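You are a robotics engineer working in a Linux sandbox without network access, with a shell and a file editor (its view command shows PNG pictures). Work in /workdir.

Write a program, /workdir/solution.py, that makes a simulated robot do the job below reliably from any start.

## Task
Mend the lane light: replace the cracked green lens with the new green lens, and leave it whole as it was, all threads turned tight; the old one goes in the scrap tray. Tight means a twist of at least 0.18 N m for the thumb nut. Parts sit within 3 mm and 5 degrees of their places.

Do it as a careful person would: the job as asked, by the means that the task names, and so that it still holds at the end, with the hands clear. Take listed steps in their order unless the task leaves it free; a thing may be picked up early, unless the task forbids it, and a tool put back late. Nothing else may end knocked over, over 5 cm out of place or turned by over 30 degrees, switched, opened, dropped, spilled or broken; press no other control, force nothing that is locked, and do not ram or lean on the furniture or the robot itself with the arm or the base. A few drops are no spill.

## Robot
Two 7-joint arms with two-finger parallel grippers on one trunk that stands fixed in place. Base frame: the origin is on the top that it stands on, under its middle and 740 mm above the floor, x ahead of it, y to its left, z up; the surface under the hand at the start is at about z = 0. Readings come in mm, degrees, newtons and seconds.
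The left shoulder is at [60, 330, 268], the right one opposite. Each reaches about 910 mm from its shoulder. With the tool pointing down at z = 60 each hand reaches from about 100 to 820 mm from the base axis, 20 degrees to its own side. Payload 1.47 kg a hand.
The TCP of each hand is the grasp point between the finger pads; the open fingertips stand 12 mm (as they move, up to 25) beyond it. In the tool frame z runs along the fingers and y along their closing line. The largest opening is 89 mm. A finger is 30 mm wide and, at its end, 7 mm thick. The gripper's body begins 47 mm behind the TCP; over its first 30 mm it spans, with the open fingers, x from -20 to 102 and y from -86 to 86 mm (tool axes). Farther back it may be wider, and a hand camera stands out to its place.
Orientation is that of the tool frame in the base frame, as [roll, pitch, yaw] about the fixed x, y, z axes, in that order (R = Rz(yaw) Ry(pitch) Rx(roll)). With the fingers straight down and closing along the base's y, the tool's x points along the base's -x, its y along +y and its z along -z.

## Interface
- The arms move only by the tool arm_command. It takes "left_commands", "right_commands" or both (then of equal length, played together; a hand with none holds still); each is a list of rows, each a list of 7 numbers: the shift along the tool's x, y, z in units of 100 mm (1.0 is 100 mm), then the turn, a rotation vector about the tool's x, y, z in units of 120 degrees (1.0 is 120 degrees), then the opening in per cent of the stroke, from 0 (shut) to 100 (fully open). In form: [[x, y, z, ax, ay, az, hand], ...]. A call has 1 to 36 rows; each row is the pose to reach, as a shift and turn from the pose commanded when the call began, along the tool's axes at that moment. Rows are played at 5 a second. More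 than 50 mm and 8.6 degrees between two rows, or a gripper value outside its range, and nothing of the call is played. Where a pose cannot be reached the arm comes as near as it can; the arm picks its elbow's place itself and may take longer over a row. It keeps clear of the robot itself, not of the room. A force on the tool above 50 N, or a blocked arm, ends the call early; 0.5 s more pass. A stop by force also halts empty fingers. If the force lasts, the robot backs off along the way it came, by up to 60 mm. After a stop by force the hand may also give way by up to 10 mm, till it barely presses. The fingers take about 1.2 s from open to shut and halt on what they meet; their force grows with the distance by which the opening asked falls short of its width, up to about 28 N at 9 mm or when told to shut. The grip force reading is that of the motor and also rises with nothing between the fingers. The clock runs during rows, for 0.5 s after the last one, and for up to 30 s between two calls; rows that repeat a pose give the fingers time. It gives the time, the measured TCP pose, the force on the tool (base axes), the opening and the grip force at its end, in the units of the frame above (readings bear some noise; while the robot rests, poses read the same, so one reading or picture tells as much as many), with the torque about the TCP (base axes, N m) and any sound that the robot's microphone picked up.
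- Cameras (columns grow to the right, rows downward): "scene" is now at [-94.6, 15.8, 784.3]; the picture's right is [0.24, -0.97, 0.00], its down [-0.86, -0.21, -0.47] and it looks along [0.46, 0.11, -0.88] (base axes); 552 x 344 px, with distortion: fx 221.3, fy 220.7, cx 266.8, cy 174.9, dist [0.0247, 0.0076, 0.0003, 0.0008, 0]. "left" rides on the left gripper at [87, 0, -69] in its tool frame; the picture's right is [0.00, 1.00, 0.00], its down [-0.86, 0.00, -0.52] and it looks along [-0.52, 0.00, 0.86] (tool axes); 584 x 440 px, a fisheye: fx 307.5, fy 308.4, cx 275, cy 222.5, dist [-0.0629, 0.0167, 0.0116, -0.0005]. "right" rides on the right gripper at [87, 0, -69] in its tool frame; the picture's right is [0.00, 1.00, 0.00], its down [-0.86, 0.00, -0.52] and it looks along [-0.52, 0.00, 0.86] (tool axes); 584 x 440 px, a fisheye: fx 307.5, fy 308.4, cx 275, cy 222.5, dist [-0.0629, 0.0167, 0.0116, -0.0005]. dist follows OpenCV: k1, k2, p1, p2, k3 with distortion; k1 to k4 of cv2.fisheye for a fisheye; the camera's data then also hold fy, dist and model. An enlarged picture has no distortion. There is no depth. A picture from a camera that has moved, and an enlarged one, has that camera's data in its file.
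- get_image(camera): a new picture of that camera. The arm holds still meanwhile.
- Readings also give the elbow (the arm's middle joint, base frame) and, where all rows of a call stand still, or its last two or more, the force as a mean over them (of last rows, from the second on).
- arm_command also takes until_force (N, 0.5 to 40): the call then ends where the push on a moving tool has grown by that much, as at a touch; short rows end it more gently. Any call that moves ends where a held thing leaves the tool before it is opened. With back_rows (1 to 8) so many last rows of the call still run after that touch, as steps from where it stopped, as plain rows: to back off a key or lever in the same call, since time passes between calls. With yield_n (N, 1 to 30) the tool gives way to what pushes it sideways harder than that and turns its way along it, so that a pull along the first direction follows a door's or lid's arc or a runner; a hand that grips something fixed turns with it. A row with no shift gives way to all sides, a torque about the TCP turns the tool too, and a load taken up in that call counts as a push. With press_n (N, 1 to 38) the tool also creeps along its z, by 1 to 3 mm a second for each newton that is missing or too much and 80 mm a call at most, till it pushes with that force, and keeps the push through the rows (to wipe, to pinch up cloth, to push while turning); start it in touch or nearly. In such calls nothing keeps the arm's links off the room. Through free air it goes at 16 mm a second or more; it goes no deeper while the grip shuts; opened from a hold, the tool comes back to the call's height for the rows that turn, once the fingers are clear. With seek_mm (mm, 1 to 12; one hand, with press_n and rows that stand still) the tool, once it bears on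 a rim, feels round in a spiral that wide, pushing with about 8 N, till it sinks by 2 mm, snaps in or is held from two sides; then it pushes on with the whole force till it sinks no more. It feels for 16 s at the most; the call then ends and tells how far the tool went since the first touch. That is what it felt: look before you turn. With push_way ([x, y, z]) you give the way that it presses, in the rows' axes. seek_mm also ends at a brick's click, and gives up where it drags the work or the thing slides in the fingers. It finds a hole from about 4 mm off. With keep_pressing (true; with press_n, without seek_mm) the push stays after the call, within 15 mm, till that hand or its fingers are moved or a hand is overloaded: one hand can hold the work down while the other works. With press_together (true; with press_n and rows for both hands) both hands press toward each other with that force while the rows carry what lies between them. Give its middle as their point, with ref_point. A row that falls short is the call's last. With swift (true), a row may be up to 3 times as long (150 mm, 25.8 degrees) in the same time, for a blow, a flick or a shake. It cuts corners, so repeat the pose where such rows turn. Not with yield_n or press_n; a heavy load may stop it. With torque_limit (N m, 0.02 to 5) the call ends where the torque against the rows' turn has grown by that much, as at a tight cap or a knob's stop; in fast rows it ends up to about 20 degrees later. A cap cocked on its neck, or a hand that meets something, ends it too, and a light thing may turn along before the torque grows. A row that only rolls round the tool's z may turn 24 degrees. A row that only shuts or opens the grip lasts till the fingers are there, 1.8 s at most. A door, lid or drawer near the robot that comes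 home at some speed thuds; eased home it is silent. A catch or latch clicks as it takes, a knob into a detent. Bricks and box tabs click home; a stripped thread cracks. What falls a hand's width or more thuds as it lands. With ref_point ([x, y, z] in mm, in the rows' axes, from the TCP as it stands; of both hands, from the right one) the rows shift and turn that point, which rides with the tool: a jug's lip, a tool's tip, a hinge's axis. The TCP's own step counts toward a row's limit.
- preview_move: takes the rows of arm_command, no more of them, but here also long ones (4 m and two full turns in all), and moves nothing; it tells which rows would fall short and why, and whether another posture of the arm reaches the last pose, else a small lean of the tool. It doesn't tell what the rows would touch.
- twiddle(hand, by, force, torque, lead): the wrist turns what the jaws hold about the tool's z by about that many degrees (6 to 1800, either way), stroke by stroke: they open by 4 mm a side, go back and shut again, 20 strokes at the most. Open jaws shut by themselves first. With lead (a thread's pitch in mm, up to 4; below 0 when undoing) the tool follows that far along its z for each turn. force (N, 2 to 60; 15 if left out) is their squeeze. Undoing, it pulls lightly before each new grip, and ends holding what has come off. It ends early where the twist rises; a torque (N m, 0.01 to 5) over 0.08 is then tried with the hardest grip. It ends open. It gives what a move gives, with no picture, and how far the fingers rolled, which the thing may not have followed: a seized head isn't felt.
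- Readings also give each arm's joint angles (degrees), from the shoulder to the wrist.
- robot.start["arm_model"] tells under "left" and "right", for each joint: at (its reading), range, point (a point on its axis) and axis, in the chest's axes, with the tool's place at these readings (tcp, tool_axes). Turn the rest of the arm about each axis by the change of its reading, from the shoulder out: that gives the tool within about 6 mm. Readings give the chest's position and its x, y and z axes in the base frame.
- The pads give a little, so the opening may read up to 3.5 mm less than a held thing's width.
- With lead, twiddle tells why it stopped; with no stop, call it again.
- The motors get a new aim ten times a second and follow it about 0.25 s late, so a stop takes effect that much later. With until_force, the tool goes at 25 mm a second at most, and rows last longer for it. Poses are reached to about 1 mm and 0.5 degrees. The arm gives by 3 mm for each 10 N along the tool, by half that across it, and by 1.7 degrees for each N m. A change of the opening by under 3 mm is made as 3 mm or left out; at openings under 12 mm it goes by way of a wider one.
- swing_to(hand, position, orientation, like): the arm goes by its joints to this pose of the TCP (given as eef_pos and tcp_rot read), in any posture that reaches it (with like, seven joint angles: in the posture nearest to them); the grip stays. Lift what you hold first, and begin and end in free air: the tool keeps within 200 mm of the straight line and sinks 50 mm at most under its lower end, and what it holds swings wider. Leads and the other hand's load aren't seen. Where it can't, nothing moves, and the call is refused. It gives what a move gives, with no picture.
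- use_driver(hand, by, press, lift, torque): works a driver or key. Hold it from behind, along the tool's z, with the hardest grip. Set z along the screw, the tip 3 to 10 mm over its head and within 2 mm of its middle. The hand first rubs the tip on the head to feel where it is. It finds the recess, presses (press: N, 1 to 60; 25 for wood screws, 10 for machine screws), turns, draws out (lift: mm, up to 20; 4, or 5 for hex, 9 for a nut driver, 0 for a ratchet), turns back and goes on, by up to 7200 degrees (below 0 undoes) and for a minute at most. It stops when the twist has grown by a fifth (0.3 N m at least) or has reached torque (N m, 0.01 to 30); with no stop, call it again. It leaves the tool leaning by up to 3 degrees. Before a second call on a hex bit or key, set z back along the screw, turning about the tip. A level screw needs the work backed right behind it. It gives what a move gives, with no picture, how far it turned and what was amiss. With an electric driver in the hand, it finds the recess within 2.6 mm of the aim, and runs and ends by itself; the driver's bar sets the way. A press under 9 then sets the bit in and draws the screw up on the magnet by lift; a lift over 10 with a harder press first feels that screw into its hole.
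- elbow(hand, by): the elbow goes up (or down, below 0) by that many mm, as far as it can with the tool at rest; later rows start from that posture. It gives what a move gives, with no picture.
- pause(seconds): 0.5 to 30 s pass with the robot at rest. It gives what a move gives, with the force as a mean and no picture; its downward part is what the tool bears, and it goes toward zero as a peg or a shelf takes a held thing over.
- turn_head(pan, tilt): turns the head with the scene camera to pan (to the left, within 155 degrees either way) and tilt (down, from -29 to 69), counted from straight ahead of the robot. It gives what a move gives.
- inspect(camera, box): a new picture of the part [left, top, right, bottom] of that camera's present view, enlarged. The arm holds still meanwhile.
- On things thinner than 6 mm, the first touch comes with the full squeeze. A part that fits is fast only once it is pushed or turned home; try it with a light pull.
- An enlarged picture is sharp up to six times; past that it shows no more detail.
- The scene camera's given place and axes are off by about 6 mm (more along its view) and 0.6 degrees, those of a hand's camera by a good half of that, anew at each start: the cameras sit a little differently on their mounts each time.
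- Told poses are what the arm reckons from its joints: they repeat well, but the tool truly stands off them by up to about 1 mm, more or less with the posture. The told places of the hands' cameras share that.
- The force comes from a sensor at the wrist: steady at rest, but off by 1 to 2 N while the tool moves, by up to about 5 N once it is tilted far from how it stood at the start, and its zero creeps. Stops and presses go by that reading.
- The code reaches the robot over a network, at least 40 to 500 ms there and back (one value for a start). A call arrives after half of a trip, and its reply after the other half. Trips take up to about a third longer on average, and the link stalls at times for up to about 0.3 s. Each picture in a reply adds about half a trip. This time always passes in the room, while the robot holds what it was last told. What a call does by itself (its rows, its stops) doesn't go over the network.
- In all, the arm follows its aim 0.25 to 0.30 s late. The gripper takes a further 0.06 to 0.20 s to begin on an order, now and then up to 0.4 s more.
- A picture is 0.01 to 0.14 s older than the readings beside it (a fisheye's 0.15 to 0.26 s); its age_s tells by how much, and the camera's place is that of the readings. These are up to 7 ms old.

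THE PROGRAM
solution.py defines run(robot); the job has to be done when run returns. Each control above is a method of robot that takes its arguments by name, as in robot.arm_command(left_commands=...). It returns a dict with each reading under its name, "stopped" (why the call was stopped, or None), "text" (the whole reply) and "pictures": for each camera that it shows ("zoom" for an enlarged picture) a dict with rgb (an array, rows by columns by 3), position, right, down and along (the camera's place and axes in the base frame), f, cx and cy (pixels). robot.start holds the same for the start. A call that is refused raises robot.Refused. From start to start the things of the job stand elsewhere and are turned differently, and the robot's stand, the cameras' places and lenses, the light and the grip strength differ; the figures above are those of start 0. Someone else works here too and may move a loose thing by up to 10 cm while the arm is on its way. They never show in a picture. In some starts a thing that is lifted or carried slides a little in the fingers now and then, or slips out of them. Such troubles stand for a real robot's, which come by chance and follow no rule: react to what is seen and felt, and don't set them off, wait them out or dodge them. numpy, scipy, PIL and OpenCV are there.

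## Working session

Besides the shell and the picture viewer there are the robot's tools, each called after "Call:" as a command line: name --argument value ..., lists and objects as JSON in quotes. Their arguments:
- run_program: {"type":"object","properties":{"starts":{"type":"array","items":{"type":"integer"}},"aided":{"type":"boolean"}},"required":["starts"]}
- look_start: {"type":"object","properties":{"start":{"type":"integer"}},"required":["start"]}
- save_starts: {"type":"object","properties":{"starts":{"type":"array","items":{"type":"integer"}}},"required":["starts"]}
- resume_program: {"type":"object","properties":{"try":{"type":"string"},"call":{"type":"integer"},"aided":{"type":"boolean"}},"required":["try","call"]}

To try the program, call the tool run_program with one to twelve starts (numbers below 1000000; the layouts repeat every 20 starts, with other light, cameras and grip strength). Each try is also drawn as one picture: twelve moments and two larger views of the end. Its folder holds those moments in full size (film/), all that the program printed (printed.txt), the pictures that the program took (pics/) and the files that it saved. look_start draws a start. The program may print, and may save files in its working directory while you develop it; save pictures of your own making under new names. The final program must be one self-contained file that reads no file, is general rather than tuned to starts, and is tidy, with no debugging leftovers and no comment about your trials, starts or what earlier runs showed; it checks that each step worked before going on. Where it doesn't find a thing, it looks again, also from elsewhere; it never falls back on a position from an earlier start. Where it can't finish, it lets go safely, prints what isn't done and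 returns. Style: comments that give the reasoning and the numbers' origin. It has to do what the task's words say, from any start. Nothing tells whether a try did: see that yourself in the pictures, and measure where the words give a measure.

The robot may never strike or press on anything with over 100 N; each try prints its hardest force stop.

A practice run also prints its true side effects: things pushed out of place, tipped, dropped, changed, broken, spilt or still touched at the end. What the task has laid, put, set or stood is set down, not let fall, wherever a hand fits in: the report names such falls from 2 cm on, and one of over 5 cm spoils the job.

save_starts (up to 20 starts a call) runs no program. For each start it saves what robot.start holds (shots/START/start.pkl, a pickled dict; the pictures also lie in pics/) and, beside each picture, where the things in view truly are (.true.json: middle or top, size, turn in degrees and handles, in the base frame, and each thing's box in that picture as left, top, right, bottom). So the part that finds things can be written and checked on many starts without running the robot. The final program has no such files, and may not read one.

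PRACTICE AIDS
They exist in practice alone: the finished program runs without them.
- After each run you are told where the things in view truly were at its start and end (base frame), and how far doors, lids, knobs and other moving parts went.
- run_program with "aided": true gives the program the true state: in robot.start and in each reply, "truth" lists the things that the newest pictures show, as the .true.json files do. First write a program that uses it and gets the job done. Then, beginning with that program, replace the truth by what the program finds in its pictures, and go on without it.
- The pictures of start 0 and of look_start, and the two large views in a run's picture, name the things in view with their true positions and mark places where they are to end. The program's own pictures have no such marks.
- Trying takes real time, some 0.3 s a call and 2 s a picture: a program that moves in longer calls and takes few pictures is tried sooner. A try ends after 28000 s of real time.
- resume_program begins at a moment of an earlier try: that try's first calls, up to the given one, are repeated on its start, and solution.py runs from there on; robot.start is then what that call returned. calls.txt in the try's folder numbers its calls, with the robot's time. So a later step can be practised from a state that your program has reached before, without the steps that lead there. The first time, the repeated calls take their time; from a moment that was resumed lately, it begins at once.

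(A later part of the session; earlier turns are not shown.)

View /workdir/dev/v.png

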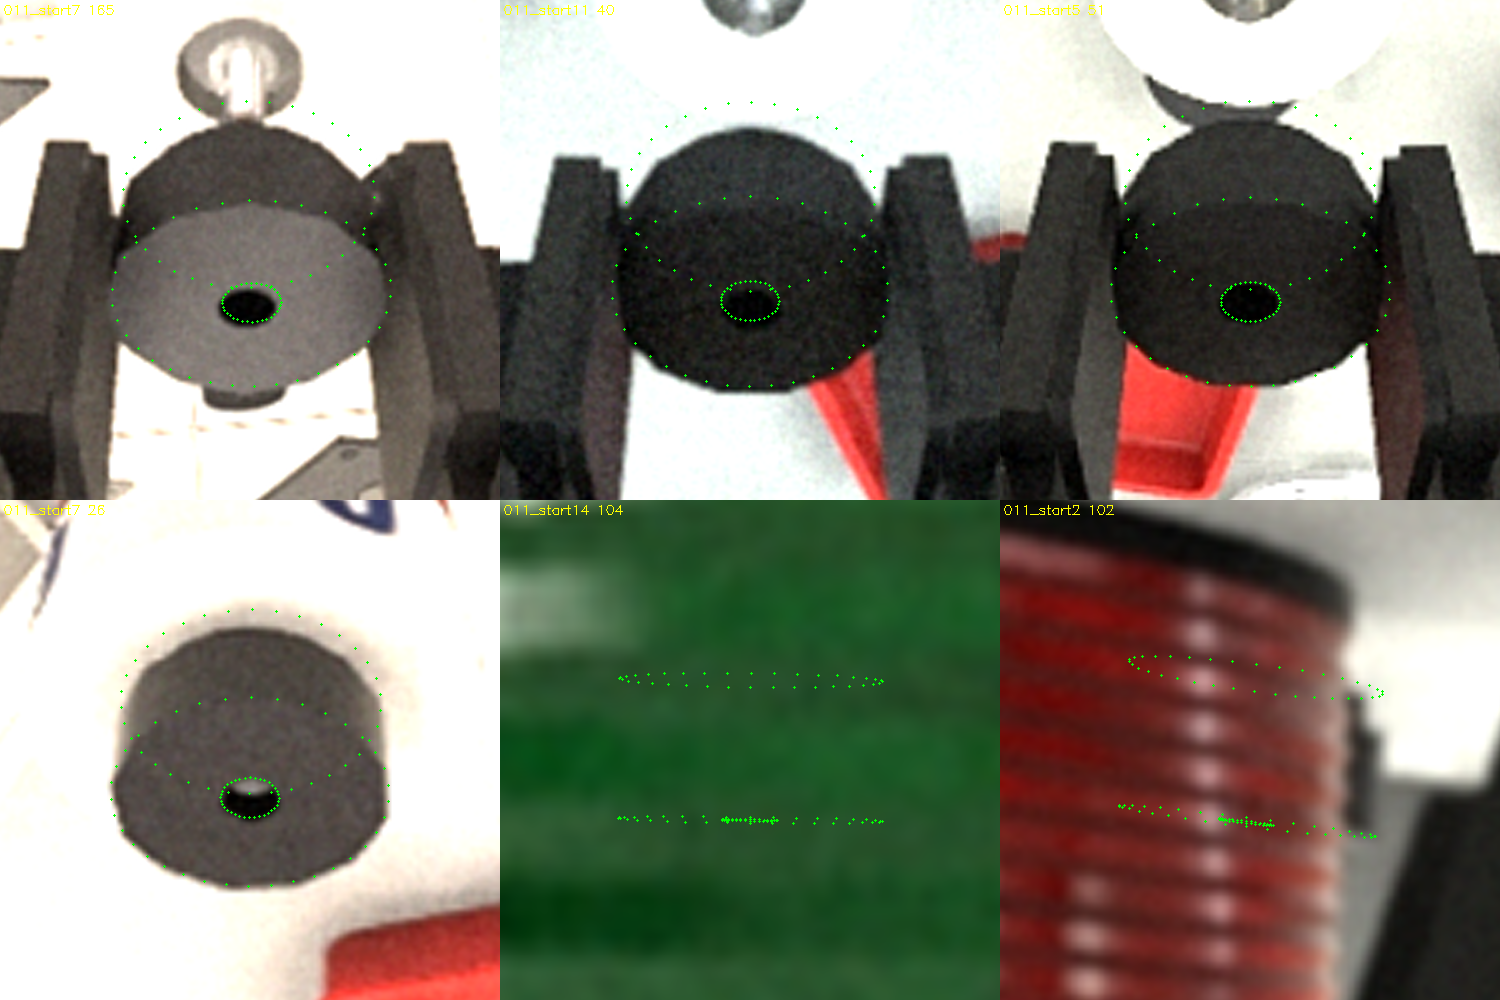

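```bash
cd /workdir && ls -la . src dev runs 2>/dev/null | head -120 && cat src/a_head.py && cat src/b_vision.py
```

```text
.:
total 84
drwxr-xr-x  8 agent agent  4096 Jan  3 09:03 .
drwxr-xr-x 22 root  root   4096 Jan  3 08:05 ..
drwxr-xr-x  3 agent agent  4096 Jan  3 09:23 dev
drwxr-xr-x  2 agent agent  4096 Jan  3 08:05 pics
drwxr-xr-x 24 agent agent  4096 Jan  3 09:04 runs
drwxr-xr-x 22 agent agent  4096 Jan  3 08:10 shots
-rw-r--r--  1 agent agent 50172 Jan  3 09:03 solution.py
drwxr-xr-x  2 agent agent  4096 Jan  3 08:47 src
drwxr-xr-x  3 agent agent  4096 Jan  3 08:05 start0

dev:
total 9028
drwxr-xr-x 3 agent agent    4096 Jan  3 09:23 .
drwxr-xr-x 8 agent agent    4096 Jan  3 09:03 ..
-rw-r--r-- 1 agent agent    1811 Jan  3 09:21 L.py
-rwxr-xr-x 1 agent agent     238 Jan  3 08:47 build.sh
-rwxr-xr-x 1 agent agent     353 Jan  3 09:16 ctx.sh
-rw-r--r-- 1 agent agent    1365 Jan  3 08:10 e1.py
-rw-r--r-- 1 agent agent    1176 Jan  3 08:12 e2.py
-rw-r--r-- 1 agent agent     853 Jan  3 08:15 e3.py
-rw-r--r-- 1 agent agent    2068 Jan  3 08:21 e4.py
-rw-r--r-- 1 agent agent    2876 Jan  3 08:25 e5.py
-rw-r--r-- 1 agent agent    1449 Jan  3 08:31 e6.py
-rw-r--r-- 1 agent agent    1580 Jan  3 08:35 e7.py
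-rw-r--r-- 1 agent agent     793 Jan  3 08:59 e8.py
-rw-r--r-- 1 agent agent    2225 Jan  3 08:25 geo.py
-rw-r--r-- 1 agent agent    2353 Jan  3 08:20 kin0.py
-rw-r--r-- 1 agent agent    4010 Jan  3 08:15 lib0.py
-rw-r--r-- 1 agent agent     541 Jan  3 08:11 m.py
-rw-r--r-- 1 agent agent     669 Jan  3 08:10 mont.py
-rw-r--r-- 1 agent agent 2736485 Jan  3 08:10 scene0.png
-rw-r--r-- 1 agent agent 2708189 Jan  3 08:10 scene1.png
drwxr-xr-x 2 agent agent    4096 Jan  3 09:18 src_v1
-rw-r--r-- 1 agent agent     322 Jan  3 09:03 sub.py
-rw-r--r-- 1 agent agent    1302 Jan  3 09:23 t_held.py
-rw-r--r-- 1 agent agent    1565 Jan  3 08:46 t_plan.py
-rw-r--r-- 1 agent agent    2356 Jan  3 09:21 t_ring.py
-rw-r--r-- 1 agent agent     918 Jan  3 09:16 t_slide.py
-rw-r--r-- 1 agent agent    1082 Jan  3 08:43 t_survey.py
-rw-r--r-- 1 agent agent 1316406 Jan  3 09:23 v.png
-rw-r--r-- 1 agent agent 2366135 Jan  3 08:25 v2.png
-rw-r--r-- 1 agent agent    2875 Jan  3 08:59 z_dev.py

runs:
total 96
drwxr-xr-x 24 agent agent 4096 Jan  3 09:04 .
drwxr-xr-x  8 agent agent 4096 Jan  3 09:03 ..
drwxr-xr-x  4 agent agent 4096 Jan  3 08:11 002_start0
drwxr-xr-x  4 agent agent 4096 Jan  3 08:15 003_start0
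drwxr-xr-x  4 agent agent 4096 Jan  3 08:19 004_start0
drwxr-xr-x  4 agent agent 4096 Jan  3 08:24 005_start0
drwxr-xr-x  4 agent agent 4096 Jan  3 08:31 006_start0
drwxr-xr-x  4 agent agent 4096 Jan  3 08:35 007_start0
drwxr-xr-x  4 agent agent 4096 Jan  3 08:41 008_start0
drwxr-xr-x  4 agent agent 4096 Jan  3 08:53 009_start0
drwxr-xr-x  4 agent agent 4096 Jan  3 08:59 009_start1
drwxr-xr-x  4 agent agent 4096 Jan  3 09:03 010_start0
drwxr-xr-x  4 agent agent 4096 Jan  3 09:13 011_start0
drwxr-xr-x  4 agent agent 4096 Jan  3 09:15 011_start10
drwxr-xr-x  4 agent agent 4096 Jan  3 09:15 011_start11
drwxr-xr-x  4 agent agent 4096 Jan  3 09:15 011_start14
drwxr-xr-x  4 agent agent 4096 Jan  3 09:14 011_start2
drwxr-xr-x  4 agent agent 4096 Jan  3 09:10 011_start3
drwxr-xr-x  4 agent agent 4096 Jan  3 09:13 011_start4
drwxr-xr-x  4 agent agent 4096 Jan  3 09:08 011_start5
drwxr-xr-x  4 agent agent 4096 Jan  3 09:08 011_start6
drwxr-xr-x  4 agent agent 4096 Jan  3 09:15 011_start7
drwxr-xr-x  4 agent agent 4096 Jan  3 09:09 011_start8
drwxr-xr-x  4 agent agent 4096 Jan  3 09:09 011_start9

src:
total 72
drwxr-xr-x 2 agent agent  4096 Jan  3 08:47 .
drwxr-xr-x 8 agent agent  4096 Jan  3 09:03 ..
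-rw-r--r-- 1 agent agent  2668 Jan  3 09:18 a_head.py
-rw-r--r-- 1 agent agent 16608 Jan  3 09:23 b_vision.py
-rw-r--r-- 1 agent agent  8925 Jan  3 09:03 c_plan.py
-rw-r--r-- 1 agent agent  5617 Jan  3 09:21 d_arm.py
-rw-r--r-- 1 agent agent 19136 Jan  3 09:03 e_job.py
"""Mend the lane light: swap its cracked green lens for the new one.

The light is a post on a fixed plate. From below it carries a green lens, a red lens and a
number drum, all clamped by a thumb nut. The nut, the drum and the red lens are taken off and
stood on the table, the cracked lens is set into the scrap tray, and the stack is built up
again on the new lens. One arm does the work at the post; the other one only passes things
on that the first cannot reach.

Lengths are in mm and angles in degrees, in the base frame, with the table top at z = 0.
"""
import itertools
from dataclasses import dataclass

import cv2
import numpy as np
from scipy.ndimage import median_filter
from scipy.optimize import least_squares
from scipy.spatial.transform import Rotation

UP = np.array([0.0, 0.0, 1.0])


@dataclass(frozen=True)
class Shape:
    """A ring with a bore along its axis, and the colours of its end faces and its side."""
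    radius: float
    height: float
    bore: float
    face: str
    side: str


# Sizes of the product, as measured on it. The nut has twelve sides; 15.7 is its mean radius.
GREEN = Shape(28.0, 42.0, 9.5, "dark", "green")
RED = Shape(28.0, 42.0, 9.5, "dark", "red")
DRUM = Shape(28.0, 30.0, 9.5, "white", "blue")
NUT = Shape(15.7, 17.0, 3.3, "dark", "dark")
STUD_TOP = 184.0
TRAY_HALF, TRAY_RIM, TRAY_FLOOR = np.array([79.0, 69.0]), 35.0, 4.0
# The leaflet is an A3 sheet that leans back on a foot.
LEAFLET_HALF, LEAFLET_LENGTH, LEAFLET_SLOPE, LEAFLET_DEPTH = 210.0, 297.0, 62.5, 193.0

# Heights of the TCP for travel: a held part passes over the light, or over the leaflet too.
CRUISE = (260.0, 335.0, 400.0)


def heading(yaw):
    """Level unit vector(s) at that angle from the base's x."""
    a = np.radians(yaw)
    return np.stack([np.cos(a), np.sin(a), np.zeros_like(a)], -1)


def bearing(vector):
    return np.degrees(np.arctan2(vector[..., 1], vector[..., 0]))


def wrap(angle, period=360.0):
    return (angle + period / 2) % period - period / 2


def at_height(xy, z):
    xy = np.asarray(xy, float)[..., :2]
    return np.concatenate([xy, np.broadcast_to(z, xy.shape[:-1])[..., None]], -1)


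def length(vector):
    return np.linalg.norm(vector, axis=-1)


def unit(vector):
    return vector / (length(vector)[..., None] + 1e-9)


def grid(*axes):
    return np.stack(np.meshgrid(*axes, indexing="ij"), -1).reshape(-1, len(axes))


def patch(centre, half, step):
    """A square grid of places (x, y) round a centre."""
    span = np.arange(-half, half + step / 2, step)
    return grid(centre[0] + span, centre[1] + span)


def ramp(value, low, high):
    return np.clip((value - low) / (high - low), 0.0, 1.0)


# ---------------------------------------------------------------------------------------------
# Seeing. There is no depth, so each finder tries places at known heights, projects points of
# the thing's surface into the picture and scores the colours that it meets there.
# ---------------------------------------------------------------------------------------------

class View:
    """One picture with its camera. shift and turn correct the camera's told pose."""

    def __init__(self, picture, shift=0.0, turn=np.eye(3)):
        self.picture = picture
        self.origin = np.asarray(picture["position"], float) + shift
        self.axes = turn @ np.column_stack([picture[k] for k in ("right", "down", "along")])
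        self.rgb = cv2.GaussianBlur(np.asarray(picture["rgb"], np.float32), (0, 0), 0.7) + 4.0
        self.maps = {}
        self.blockers = []      # balls (centre, radius) that hide what lies behind them

    def sees(self, points):
        seen = np.isfinite(self.sample(self.rgb, points)[:, 0])
        rays = unit(points - self.origin)
        for centre, radius in self.blockers:
            seen &= length(np.cross(rays, centre - self.origin)) > radius
        return seen

    def pixels(self, points):
        """Column and row of points; far outside the picture for those the lens cannot see."""
        camera = self.picture
        x, y, z = np.moveaxis((points - self.origin) @ self.axes, -1, 0)
        across = np.hypot(x, y) + 1e-9
        angle = np.arctan2(across, z)
        if camera.get("model") == "fisheye":
            bent = angle * np.polyval([*camera["dist"][::-1], 1.0], angle ** 2)
            u, v = x / across * bent, y / across * bent
        else:
            u, v = x / np.maximum(z, 1.0), y / np.maximum(z, 1.0)
            if camera.get("dist") is not None:
                k1, k2, p1, p2, k3 = camera["dist"]
                r2 = u * u + v * v
                gain = np.polyval([k3, k2, k1, 1.0], r2)
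                u, v = (u * gain + 2 * p1 * u * v + p2 * (r2 + 2 * u * u),
                        v * gain + 2 * p2 * u * v + p1 * (r2 + 2 * v * v))
        uv = np.stack([camera["cx"] + camera["f"] * u,
                       camera["cy"] + camera.get("fy", camera["f"]) * v], -1)
        return np.where(angle[..., None] < 1.05, uv, -1e4)    # the fisheye is black past 60 deg

    def sample(self, image, points):
        """The image's values at these points; NaN outside the picture."""
        uv = self.pixels(points).astype(np.float32).reshape(-1, 2)
        rows = np.resize(uv, (len(uv) // 1024 + 1, 1024, 2))    # cv2.remap wants a modest 2-D map
        values = cv2.remap(image, rows, None, cv2.INTER_LINEAR, borderValue=(np.nan,) * 3)
        values = values.reshape(-1, *image.shape[2:])[:len(uv)]
        return values.reshape(points.shape[:-1] + image.shape[2:])

    def balance(self, centre, half):
        """Make the colour maps. Light and colour cast vary, so all is measured against the
        grey table, which fills most of the square round centre."""
        seen = self.sample(self.rgb, at_height(patch(centre, half, half / 30), 0.0))
        seen = seen[np.isfinite(seen[:, 0])]
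        if len(seen) < 50:
            seen = self.rgb[::8, ::8].reshape(-1, 3)
        tint = np.ptp(np.log(seen), axis=1)
        seen = seen[tint <= max(0.3, np.percentile(tint, 20))]
        bright = seen.mean(1)
        table = np.median(seen[bright >= 0.6 * np.percentile(bright, 75)], axis=0)
        r, g, b = np.moveaxis(self.rgb / table, -1, 0)
        light = (r + g + b) / 3
        red = ramp(r / np.maximum(g, b), 1.3, 1.8)
        green = ramp(g / np.maximum(r, b), 1.1, 1.35)
        blue = ramp(b / np.maximum(r, g), 1.1, 1.35)
        grey = 1 - np.maximum(red, green)
        # Against the table, black plastic reads 0.45 and shadows 0.7 or more. The drum reads
        # 1.2 to 1.35, but only against the table right round it, which shares its shade.
        around = median_filter(light[::12, ::12], 17)
        around = cv2.resize(around, light.shape[::-1])
        maps = dict(light=light, red=red, green=green, blue=blue,
                    dark=grey * ramp(light, 0.72, 0.56),
                    white=grey * ramp(light / np.clip(around, 0.7, 1.0), 1.05, 1.16))
        self.maps = {name: image.astype(np.float32) for name, image in maps.items()}
        return self

    def has(self, colour, points, unseen=0.0):
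        """How much of that colour (0 to 1) each point shows."""
        return np.nan_to_num(self.sample(self.maps[colour], points), nan=unseen)

    def arc(self, centres, radius, start=0.0, end=330.0, count=12):
        """Points on level circles round centres; angle 0 is the side that faces the camera."""
        facing = bearing(self.origin - centres)[..., None]
        return centres[..., None, :] + radius * heading(facing + np.linspace(start, end, count))


def all_of(*shares):
    """Joins the shares of several tests so that one bad test spoils the whole."""
    return np.prod([np.clip(s, 0.0, 1.0) for s in shares], axis=0) ** (2.0 / len(shares))


def best_of(score, guesses, steps):
    """The best-scoring guess, polished on ever finer grids, and its score. Scores have flat
    tops, so each round takes the middle of the top."""
    best = guesses[np.argmax(score(guesses))]
    offsets = grid(*[np.unique(np.linspace(-1.5, 1.5, 7) * step) for step in steps])
    for scale in (1.0, 1.0, 0.5, 0.25):
        near = best + scale * offsets
        scores = score(near)
        best = np.average(near, axis=0, weights=ramp(scores, scores.max() - 0.01, scores.max()))
    return best, float(scores.max())


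class Ring:
    """A part as a view would show it, for many guesses at its centre and axis."""

    def __init__(self, view, shape, centres, axes):
        self.view, self.shape, self.centres = view, shape, centres[:, None]
        eye = view.origin - centres
        along = np.sum(eye * axes, -1, keepdims=True)
        across = eye - along * axes
        # Heights count toward the end that faces the camera, angles from the side that does.
        self.axes = (np.copysign(1.0, along) * axes)[:, None]
        self.front = unit(across)[:, None]
        self.flank = np.cross(self.axes, self.front)
        self.horizon = np.arccos(shape.radius / np.maximum(length(across), shape.radius))[:, None]
        self.face_seen = ramp((np.abs(along[:, 0]) - shape.height / 2) / length(eye), 0.05, 0.3)
        self.side_seen = ramp((length(across) - shape.radius) / length(eye), 0.05, 0.3)

    def spokes(self, angles):
        return np.cos(angles)[..., None] * self.front + np.sin(angles)[..., None] * self.flank

    def points(self, height, radius, angles):
        return self.centres + height * self.axes + radius * self.spokes(angles)

    def colours(self):
        """How well the end face and the side show their colours."""
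        shape, r, h = self.shape, self.shape.radius, self.shape.height
        face = np.hstack([self.points(h / 2, k * r, np.arange(0, 6.2, 0.7)) for k in (0.55, 0.85)])
        front = self.horizon * np.linspace(-0.7, 0.7, 11)
        side = np.hstack([self.points(k * h, r, front) for k in (-0.15, 0.15)])
        face, side = self.view.has(shape.face, face).mean(1), self.view.has(shape.side, side).mean(1)
        if shape is DRUM:       # what of it lies in shade looks like the table, but for the ink
            return np.maximum(self.face_seen * face, self.side_seen * ramp(side, 0.0, 0.15))
        return (1 - self.face_seen * (1 - face)) * (1 - self.side_seen * (1 - side))

    def edges(self, width):
        """How much the colour changes across the part's edges, within width mm of them."""
        shape, r, half = self.shape, self.shape.radius, self.shape.height / 2
        spread = np.linspace(-0.9, 0.9, 14)
        front, back = self.horizon * spread, np.pi + (np.pi - self.horizon) * spread
        arcs = [(half, r, front, self.horizon[:, 0] / 1.5), (-half, r, front, self.side_seen),
                (half, r, back, 1.5 * self.face_seen),
                (half, shape.bore, np.pi * spread, self.face_seen)]
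        if shape in (GREEN, RED):       # a lens has a black rim, 4 mm high, at each end
            arcs += [(k * (half - 4), r, front, self.side_seen / 2) for k in (-1, 1)]
        lines = [(self.points(height, radius, angles), self.spokes(angles + np.pi / 2), weight)
                 for height, radius, angles, weight in arcs]
        flanks = np.hstack([self.points(k * half, r, self.horizon * (-1, 1)) for k in spread[::3]])
        lines.append((flanks, self.axes, self.side_seen))
        total = 0.0
        for points, tangents, weight in lines:
            rays = points - self.view.origin
            pixel = length(rays)[..., None] / self.view.picture["f"]
            step = np.maximum(width, 1.3 * pixel) * unit(np.cross(rays, tangents))
            one, other = self.view.sample(self.view.rgb, np.stack([points + step, points - step]))
            change = np.nan_to_num(np.max(np.abs(one - other) / (one + other), -1))
            total += weight * np.tanh(change / (0.07 if shape is DRUM else 0.18)).mean(1)
        return total / np.maximum(sum(weight for _, _, weight in lines), 1.0)


def find_ring(view, shape, feet, may_lie=False):
    """A part that stands, or lies, on one of these points (about 4 mm apart): the point under
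    its centre, its axis and the score."""
    def axes(poses):        # poses are the foot, 1 for lying, and the bearing of a lying axis
        return np.where(poses[..., 3:4] > 0.5, heading(poses[..., 4]), UP)

    def ring(poses):
        rise = np.where(poses[:, 3:4] > 0.5, shape.radius, shape.height / 2)
        return Ring(view, shape, poses[:, :3] + rise * UP, axes(poses))

    def score(poses):
        guess = ring(poses)
        return np.sqrt(guess.colours()) * guess.edges(2.5)

    def share(radius):
        points = view.arc(feet + 0.6 * shape.height * UP, radius * shape.radius)
        return np.maximum(view.has(shape.face, points), view.has(shape.side, points)).mean(-1)

    feet = feet[view.sees(feet + shape.height / 2 * UP)]
    if len(feet) == 0:
        return None, None, 0.0
    # Only blobs of the right colour and size are worth the full test.
    likely = feet[np.argsort(share(1.8) - share(0.6))[:500]]
    found = []
    for lying, yaws, yaw_step in [(0, [0], 0), (1, range(0, 180, 15), 6)][:1 + may_lie]:
        guesses = np.array([(*foot, lying, yaw) for foot in likely for yaw in yaws])
        pose, best = best_of(score, guesses, (3, 3, 0, 0, yaw_step))
        pose, _ = best_of(lambda poses: ring(poses).edges(0.8), pose[None],
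                          (0.8, 0.8, 0, 0, yaw_step / 4))
        found.append((pose[:3], axes(pose), best - 0.03 * lying))      # in doubt, it stands
    return max(found, key=lambda one: one[2])


def find_light(view, places):
    """The axis of the whole light: dark nut on white drum on red on green."""
    def score(xy):
        def share(colour, z, radius, *span):
            return view.has(colour, view.arc(at_height(xy, z), radius, *span)).mean(-1)
        return all_of(share("dark", 187, 10), share("white", 170, 24, -110, 110),
                      share("red", 119, 28, -55, 55, 7), 2 * share("green", 77, 28, -70, 70, 9))
    return best_of(score, places, (3, 3))


def find_tray(view, places):
    """The scrap tray as (x, y, yaw): red up to its rim and not beyond it."""
    side = np.linspace(-0.8, 0.8, 5)
    outline = np.array([p for s in side for p in ((s, 1), (s, -1), (1, s), (-1, s))])

    def score(poses):
        def red(margin, z, unseen):
            local = outline * (TRAY_HALF + margin)
            points = (at_height(poses, z)[:, None] + local[:, :1] * heading(poses[:, 2:])
                      + local[:, 1:] * heading(poses[:, 2:] + 90))
            return view.has("red", points, unseen)
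        # The outline in the picture is the rim on the far sides and the foot on the near ones.
        beyond = 1 - np.minimum(red(5, TRAY_RIM, 0.5), red(1, 0.0, 0.5))
        return all_of(red(-4, TRAY_RIM, 0.5).mean(-1), red(-25, TRAY_RIM, 0.5).mean(-1),
                      beyond.mean(-1))

    redness = view.has("red", view.arc(at_height(places, TRAY_RIM), 55.0)).mean(-1)
    likely = places[np.argsort(-redness)[:200]]
    guesses = np.array([(*xy, yaw) for xy in likely for yaw in range(0, 180, 10)])
    return best_of(score, guesses, (4, 4, 4))


# The larger drawings on the leaflet and bare paper between them, as (across, up the slope) from
# the middle of its lower edge. The first entry is the middle of the dark square "from above".
LEAFLET_INK = np.array([
    (126, 67), (87, 27), (165, 27), (87, 107), (165, 107), (126, 26), (126, 108), (85, 67),
    (167, 67), (-23, 30), (-23, 65), (-23, 90), (-152, 78), (-115, 128), (-152, 161), (-51, 209),
    (50, 227), (-17, 261), (83, 261), (150, 158), (-170, 286), (-90, 286)], float)
LEAFLET_PAPER = np.array([
    (195, 30), (195, 100), (55, 30), (55, 100), (25, 70), (25, 120), (-70, 70), (-70, 115),
    (-100, 40), (-192, 70), (-160, 120), (-100, 200), (-190, 210), (0, 205), (0, 160), (100, 200),
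    (195, 200), (-60, 255), (40, 262), (30, 287), (130, 287), (195, 287)], float)


def leaflet_points(poses, marks):
    """Points of the sheet, for poses (x, y, yaw) of the middle of its lower edge."""
    slope = np.radians(LEAFLET_SLOPE)
    rise = np.cos(slope) * heading(poses[..., 2:] + 90) + np.sin(slope) * UP
    return (at_height(poses, 0.0)[..., None, :] + marks[:, :1] * heading(poses[..., 2:])
            + marks[:, 1:] * rise)


def find_leaflet(view, places):
    """The leaflet's pose, from its print. It is the one tall thing that an arm could hit."""
    def score(poses):
        ink, paper = (view.has("light", leaflet_points(poses, marks), 0.75)
                      for marks in (LEAFLET_INK, LEAFLET_PAPER))
        level = np.maximum(np.median(paper, axis=-1, keepdims=True), 0.6)
        return all_of(ramp(ink / level, 0.9, 0.55).mean(-1), ramp(paper / level, 0.6, 0.9).mean(-1))

    # Only places that could be the dark square need to be tried at every yaw.
    squares = at_height(places, leaflet_points(np.zeros(3), LEAFLET_INK[:1])[0, 2])
    darkness = (view.has("dark", view.arc(squares, 42.0)).mean(-1) + view.has("dark", squares) / 2
                - view.has("dark", view.arc(squares, 95.0)).mean(-1))
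    likely = places[np.argsort(-darkness)[:300]]
    guesses = np.array([(*xy, yaw) for xy in likely for yaw in range(0, 360, 4)])
    guesses[:, :2] -= leaflet_points(guesses, LEAFLET_INK[:1])[:, 0, :2] - guesses[:, :2]
    return best_of(score, guesses, (5, 5, 2))


def find_held(view, shape, centre, axis, turn):
    """A part between the fingers, near where it should be: its centre, its tilt and the score.
    It can slide along the tool's x and z, and tilt about the closing line."""
    def ring(slides):
        axes = Rotation.from_rotvec(slides[:, 2:] * turn[:, 1], degrees=True).apply(axis)
        return Ring(view, shape, centre + slides[:, :2] @ turn.T[::2], axes)

    guesses = grid(range(-12, 13, 2), range(-12, 13, 2), np.arange(-20.0, 21.0, 5.0))
    slide, _ = best_of(lambda slides: ring(slides).edges(1.5), guesses, (1, 1, 2))
    slide, score = best_of(lambda slides: ring(slides).edges(0.5), slide[None], (0.5, 0.5, 1))
    return centre + slide[:2] @ turn.T[::2], slide[2], score


def numeral(view, centre, axis):
    """The drum's best-seen numeral: the way it faces, and its picture laid flat."""
    front = unit(np.cross(axis, np.cross(view.origin - centre, axis)))
    angles = np.radians(np.arange(-80.0, 81.0))[:, None]
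    spokes = np.cos(angles) * front + np.sin(angles) * np.cross(axis, front)
    points = centre + np.arange(13.0, -13.5, -0.5)[:, None, None] * axis + DRUM.radius * spokes
    # There is a numeral every 90 degrees, 22 degrees wide, so one lies within 45 of the front.
    ink = view.has("blue", points).mean(0)
    column = 30 + np.argmax(np.convolve(ink * np.cos(angles[:, 0]), np.ones(23), "same")[30:-30])
    near = np.arange(column - 15, column + 16)
    column = int(round(np.average(near, weights=ink[near] + 1e-6)))
    return spokes[column], view.has("light", points[:, column - 15:column + 16])


def same_way_up(picture, other):
    """Whether two pictures of a numeral match better as they are than with one upside down."""
    core = other[3:-3, 3:-3]
    straight, turned = (cv2.matchTemplate(picture, each.copy(), cv2.TM_CCOEFF_NORMED).max()
                        for each in (core, core[::-1, ::-1]))
    note("numeral", straight, turned)
    return straight >= turned
```

```bash
cd /workdir && cat src/c_plan.py && cat src/d_arm.py
```

```text
# ---------------------------------------------------------------------------------------------
# Planning. A hand always comes straight down on its work and leaves straight up, so a plan is
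# just a yaw for the hand at which the arm reaches well and nothing is in its way.
# ---------------------------------------------------------------------------------------------

def hand_turn(yaw, lean=0.0):
    """Tool axes: fingers down, camera toward yaw, the wrist tipped over to that side by lean."""
    angles = np.stack(np.broadcast_arrays(yaw, 180.0, -lean), -1)
    return Rotation.from_euler("ZXY", angles, degrees=True).as_matrix()


@dataclass(frozen=True, eq=False)
class Hold:
    """How the hand holds a part: its lean, and the point the part rests on, in tool axes."""
    lean: float
    foot: np.ndarray

    @classmethod
    def at(cls, rise, lean=0.0, back=0.0):
        """The fingers aim at the point rise above the foot; the TCP stays back from that."""
        return cls(lean, hand_turn(0.0, lean).T @ (-rise * UP) + back * UP)

    def pose(self, foot, yaw):
        turn = hand_turn(yaw, self.lean)
        return foot - turn @ self.foot, turn


def hand_balls(gap):
    """The hand as balls (x, y, z, radius) in tool axes."""
    half = gap / 2
    paired = np.array([(9, half + 4, 10, 7), (-9, half + 4, 10, 7), (0, half + 8, -12, 14),
                       (0, half + 28, -45, 18), (0, 20, -85, 36), (0, 18, -120, 36)])
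    wrist = [(0, 0, -160, 42), (0, 0, -205, 42), (0, 0, -247, 48)]
    plug_and_camera = [(-38, 0, -100, 20), (60, 0, -115, 20), (96, 0, -84, 26)]
    return np.vstack([paired, paired * (1, -1, 1, 1), wrist, plug_and_camera])


class Chain:
    """The kinematics of one arm, for many postures at once."""

    def __init__(self, model, chest):
        self.rest, self.range = np.array(model["at"], float), np.array(model["range"], float)
        self.points, self.tcp = np.array(model["point"]) + chest, np.array(model["tcp"]) + chest
        self.axes = np.array(model["axis"]) / length(np.array(model["axis"]))[:, None]
        self.tool = np.array(model["tool_axes"]).T
        self.shoulder = self.points[0]
        self.range[3, 0] = 35.0     # the elbow is stretched at 23 degrees

    def forward(self, joints):
        """TCP, tool axes, and each joint's point and axis."""
        turn, shift = np.tile(np.eye(3), (len(joints), 1, 1)), 0.0
        points, axes = [], []
        for point, axis, angle in zip(self.points, self.axes, np.radians(joints - self.rest).T):
            points.append(turn @ point + shift)
            axes.append(turn @ axis)
            turn = turn @ Rotation.from_rotvec(angle[:, None] * axis).as_matrix()
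            shift = points[-1] - turn @ point
        return turn @ self.tcp + shift, turn @ self.tool, np.stack(points, 1), np.stack(axes, 1)

    def inverse(self, tcp, turn, joints=None):
        """Joints for these poses, and the degrees they have to spare. Like the robot's own
        control, it changes the joints it starts from (else a plain elbow-up posture) least."""
        if joints is None:
            joints = np.tile([0.0, -10.0, 0.0, 120.0, 0.0, 70.0, 0.0], (len(tcp), 1))
            joints[:, 0] = self.axes[0, 2] * bearing(tcp - 247 * turn[:, :, 2] - self.shoulder)
            _, now, _, axes = self.forward(joints)
            joints[:, 6] = axes[:, 6, 2] * wrap(bearing(turn[:, :, 1]) - bearing(now[:, :, 1]))
        for _ in range(14):     # damped Newton steps; 300 mm weigh as much as one radian
            at, now, points, axes = self.forward(joints)
            miss = np.hstack([(tcp - at) / 300, np.cross(now, turn, axis=1).sum(2) / 2])
            rates = np.concatenate([np.cross(axes, at[:, None] - points) / 300, axes], -1)
            step = np.linalg.solve(rates @ rates.transpose(0, 2, 1) + 1e-3 * np.eye(7),
                                   rates @ miss[..., None])[..., 0]
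            joints = joints + np.degrees(step / np.maximum(1.0, length(step) / 0.3)[:, None])
        spare = np.minimum(joints - self.range[:, 0], self.range[:, 1] - joints).min(1)
        return joints, np.where(length(miss) < 0.005, spare, -99.0)

    def balls(self, joints, gap):
        """Centres and radii of balls that cover the hand and the forearm."""
        tcp, turn, points, _ = self.forward(joints)
        hand = hand_balls(gap)
        forearm = np.linspace(points[:, 4], points[:, 3], 7, axis=1)[:, :4]
        centres = np.hstack([tcp[:, None] + hand[:, :3] @ turn.transpose(0, 2, 1), forearm])
        return centres, np.append(hand[:, 3], [50.0] * 4)


@dataclass(eq=False)
class Part:
    """A loose part: seat is the height of its foot on the post, foot the point it now rests on."""
    name: str
    shape: Shape
    seat: float
    place: str = "post"         # or "table", "tray", "hand", "lost"
    foot: np.ndarray = None
    turned: float = 0.0         # about the upright, since the start


def local(pose, points):
    """Level coordinates of points in the frame (x, y, yaw)."""
    offset = points[..., :2] - pose[:2]
    return offset @ heading(pose[2])[:2], offset @ heading(pose[2] + 90)[:2]


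class Room:
    """What stands on the table."""

    def __init__(self, shoulders, parts):
        self.shoulders, self.parts = shoulders, parts
        self.light = self.tray = self.leaflet = None

    def distance(self, points, but=()):
        """How far points are, at least, from everything but the things listed."""
        z = points[..., 2]
        pillars = [((0.0, 0.0), 80.0, 130.0), ((-25.0, 0.0), 65.0, 900.0)]      # the head's mast
        pillars += [(shoulder, 70.0, 330.0) for shoulder in self.shoulders]
        pillars += [(part.foot, part.shape.radius, part.foot[2] + part.shape.height)
                    for part in self.parts if part.place == "table" and part not in but]
        if self.light is not None and "post" not in but:
            pillars += [(self.light, 30.0, 190.0), (self.light, 68.0, 8.0)]
        gaps = [np.maximum(length(points[..., :2] - xy[:2]) - radius, z - top)
                for xy, radius, top in pillars]
        if self.tray is not None:
            u, v = np.abs(local(self.tray, points))
            outside = np.maximum(u - TRAY_HALF[0], v - TRAY_HALF[1])
            wall = np.abs(outside + 5) - 5 if "tray" in but else outside
            gaps.append(np.maximum(wall, z - TRAY_RIM))
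        slope = np.radians(LEAFLET_SLOPE)
        faces = [z - LEAFLET_LENGTH * np.sin(slope)]    # till it is found, it may be anywhere
        if self.leaflet is not None:
            u, v = local(self.leaflet, points)
            faces += [np.abs(u) - LEAFLET_HALF, v - LEAFLET_DEPTH,
                      z * np.cos(slope) - v * np.sin(slope)]
        gaps.append(np.max(faces, axis=0))
        return np.min(gaps, axis=0)

    def clearance(self, chain, joints, gap, but=()):
        """The free space round the hand and forearm in these postures."""
        centres, radii = chain.balls(joints, gap)
        # The robot keeps its wrist about 190 mm off the other arm, which rises from its shoulder.
        other = max(self.shoulders, key=lambda shoulder: length(shoulder - chain.shoulder))
        apart = length(centres[..., :2] - other[:2]) - 138.0
        return (np.minimum(self.distance(centres, but), apart) - radii).min(-1)

    def ease(self, chain, hold, feet, yaws, gap, but=()):
        """How well the arm comes down on each foot at each yaw: below 0 not at all, from 1 on
        with 25 mm and 25 degrees to spare; beyond that, more only breaks ties."""
        feet = np.atleast_2d(feet)
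        tcp, turn = hold.pose(np.repeat(feet, len(yaws), axis=0), np.tile(yaws, len(feet)))
        joints, margins = None, []
        for at in np.linspace(at_height(tcp, np.maximum(tcp[:, 2], CRUISE[0])), tcp, 4):
            joints, spare = chain.inverse(at, turn, joints)
            margins.append([spare, self.clearance(chain, joints, gap, but)])
        margins = np.min(margins, axis=0).reshape(2, len(feet), len(yaws)) / 25
        least = margins.min(0)
        return np.minimum(least, 1.0) + (least > 0) * 0.05 * np.minimum(margins, 2.5).sum(0)

    def free_spots(self, but=()):
        """Places to stand a part on, the roomy ones near the light first. The table's edge is
        not known, but it is sure to span all that stands on it."""
        front = self.leaflet[:2] + np.outer([-1, 1], LEAFLET_HALF * heading(self.leaflet[2])[:2])
        stands = [self.light, self.tray[:2], *front, *(s[:2] for s in self.shoulders)]
        hull = cv2.convexHull(np.array(stands, np.float32))
        spots = at_height([xy for xy in patch(self.light, 400, 25)
                           if cv2.pointPolygonTest(hull, tuple(xy), False) > 0], 0.0)
        room = np.minimum(self.distance(spots, but), 110.0)
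        order = np.argsort(0.1 * length(spots[:, :2] - self.light) - room)
        return spots[order][room[order] > 50]


# ---------------------------------------------------------------------------------------------
# Moving.
# ---------------------------------------------------------------------------------------------

class Mishap(Exception):
    """A step did not work out."""


class Arm:
    """One arm. Rows count from the commanded pose, which the robot doesn't tell: aim tracks it."""

    STROKE = 88.8

    def __init__(self, robot, side):
        self.robot, self.side = robot, side
        self.chain = Chain(robot.start["arm_model"][side], np.array(robot.start["chest position"]))
        self.camera_error = np.zeros(6)
        self.read(robot.start)
        self.opening = self.gap

    def read(self, reply):
        """Take over a reply's readings, aim at where the hand is, and give the cause of a stop."""
        self.tcp, angles, self.gap, self.joints, self.moment = (
            np.array(reply[f"{self.side}_{name}"], float)
            for name in ("eef_pos", "tcp_rot", "finger_gap", "joint angles", "moment"))
        self.turn = Rotation.from_euler("xyz", angles, degrees=True).as_matrix()
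        self.aim = self.tcp, self.turn
        return reply["stopped"]

    @property
    def yaw(self):
        return bearing(self.turn[:, 1]) + 90.0

    def rows(self, tcp, turn, step):
        """A straight way in rows of step mm, and one more for the arm to catch up."""
        start, axes = self.aim
        shift = axes.T @ (tcp - start)
        roll = Rotation.from_matrix(axes.T @ turn).as_rotvec(degrees=True)
        count = min(35, 1 + int(max(length(shift) / step, length(roll) / 8)))
        shares = np.minimum(np.arange(1, count + 2) / count, 1.0)
        hand = min(100.0, float(100 * self.opening / self.STROKE))
        rows = np.outer(shares, [*(shift / 100), *(roll / 120)]).tolist()
        return {f"{self.side}_commands": [[*row, hand] for row in rows]}

    def feel(self, tcp, turn=None, step=4.0, **options):
        """Go straight toward a pose; gives the cause if the robot stopped on the way."""
        turn = self.aim[1] if turn is None else turn
        stopped = self.read(self.robot.arm_command(**self.rows(tcp, turn, step), **options))
        gave_way = "yield_n" in options or "press_n" in options
        if not stopped and not gave_way and length(self.tcp - tcp) < 5:
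            self.aim = tcp, turn
        return stopped

    def move(self, tcp, turn=None, step=45.0, **options):
        """Go straight to a pose through what should be free air."""
        stopped = self.feel(tcp, turn, step, **options)
        if stopped or length(self.tcp - tcp) >= 5:
            raise Mishap(stopped or f"the {self.side} hand fell short")

    def fingers(self, opening):
        if opening != self.opening:
            self.opening = opening
            self.feel(*self.aim)

    def rise(self, height, **options):
        if self.aim[0][2] < height - 2:
            self.move(at_height(self.aim[0], height), **options)

    def reaches(self, tcp):
        reply = self.robot.preview_move(**self.rows(tcp, self.aim[1], 45.0))
        return "fall short" not in reply["text"]

    def fly(self, room, tcp, turn):
        """Rise, and swing by the joints to above a pose, at the lowest height that is clear."""
        for height in CRUISE:
            start, end = (at_height(at, max(height, at[2])) for at in (self.aim[0], tcp))
            first, _ = self.chain.inverse(start[None], self.turn[None], self.joints[None])
            last, _ = self.chain.inverse(end[None], turn[None])
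            way = np.linspace(first[0], last[0], 30)
            # A held part reaches up to 52 mm from the TCP.
            if (room.distance(self.chain.forward(way)[0]).min() > 62
                    and room.clearance(self.chain, way, self.STROKE).min() > 5):
                break
        self.rise(height)
        stopped = self.read(self.robot.swing_to(
            hand=self.side, position=end.tolist(), like=last[0].tolist(),
            orientation=Rotation.from_matrix(turn).as_euler("xyz", degrees=True).tolist()))
        if stopped or length(self.tcp - end) >= 5:
            raise Mishap(stopped or f"the {self.side} hand fell short")
        self.aim = end, turn

    def park(self, room):
        """High up and out to the arm's own side, out of the other arm's and the head's way."""
        outward = 65.0 * np.sign(self.chain.shoulder[1])
        tcp = at_height(self.chain.shoulder + 380 * heading(outward), 450.0)
        if length(self.tcp[:2] - tcp[:2]) > 20:
            self.fly(room, tcp, hand_turn(outward))

    def twiddle(self, by, torque):
        """Turn the nut along its thread (M6: 1 mm a turn); gives the cause of a stop and the roll."""
        reply = self.robot.twiddle(hand=self.side, by=by, force=20, torque=torque,
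                                   lead=float(np.sign(by)))
        stopped = self.read(reply)
        self.opening = self.gap if self.gap > 2 * NUT.radius + 4 else 0.0
        return stopped, abs(reply["fingers rolled"])

    def look(self):
        picture = self.robot.get_image(camera=self.side)["pictures"][self.side]
        shift, twist = self.camera_error.reshape(2, 3) @ self.turn.T
        view = View(picture, shift, Rotation.from_rotvec(twist, degrees=True).as_matrix())
        balls = [ball for ball in hand_balls(self.gap) if ball[2] > -50]      # the fingers
        if self.opening == 0:
            balls.append(np.array([0.0, 0.0, 15.0, 0.6 * self.gap]))         # and what they hold
        view.blockers = [(self.tcp + self.turn @ ball[:3], ball[3] + 7) for ball in balls]
        return view.balance(self.tcp, 200.0)
```

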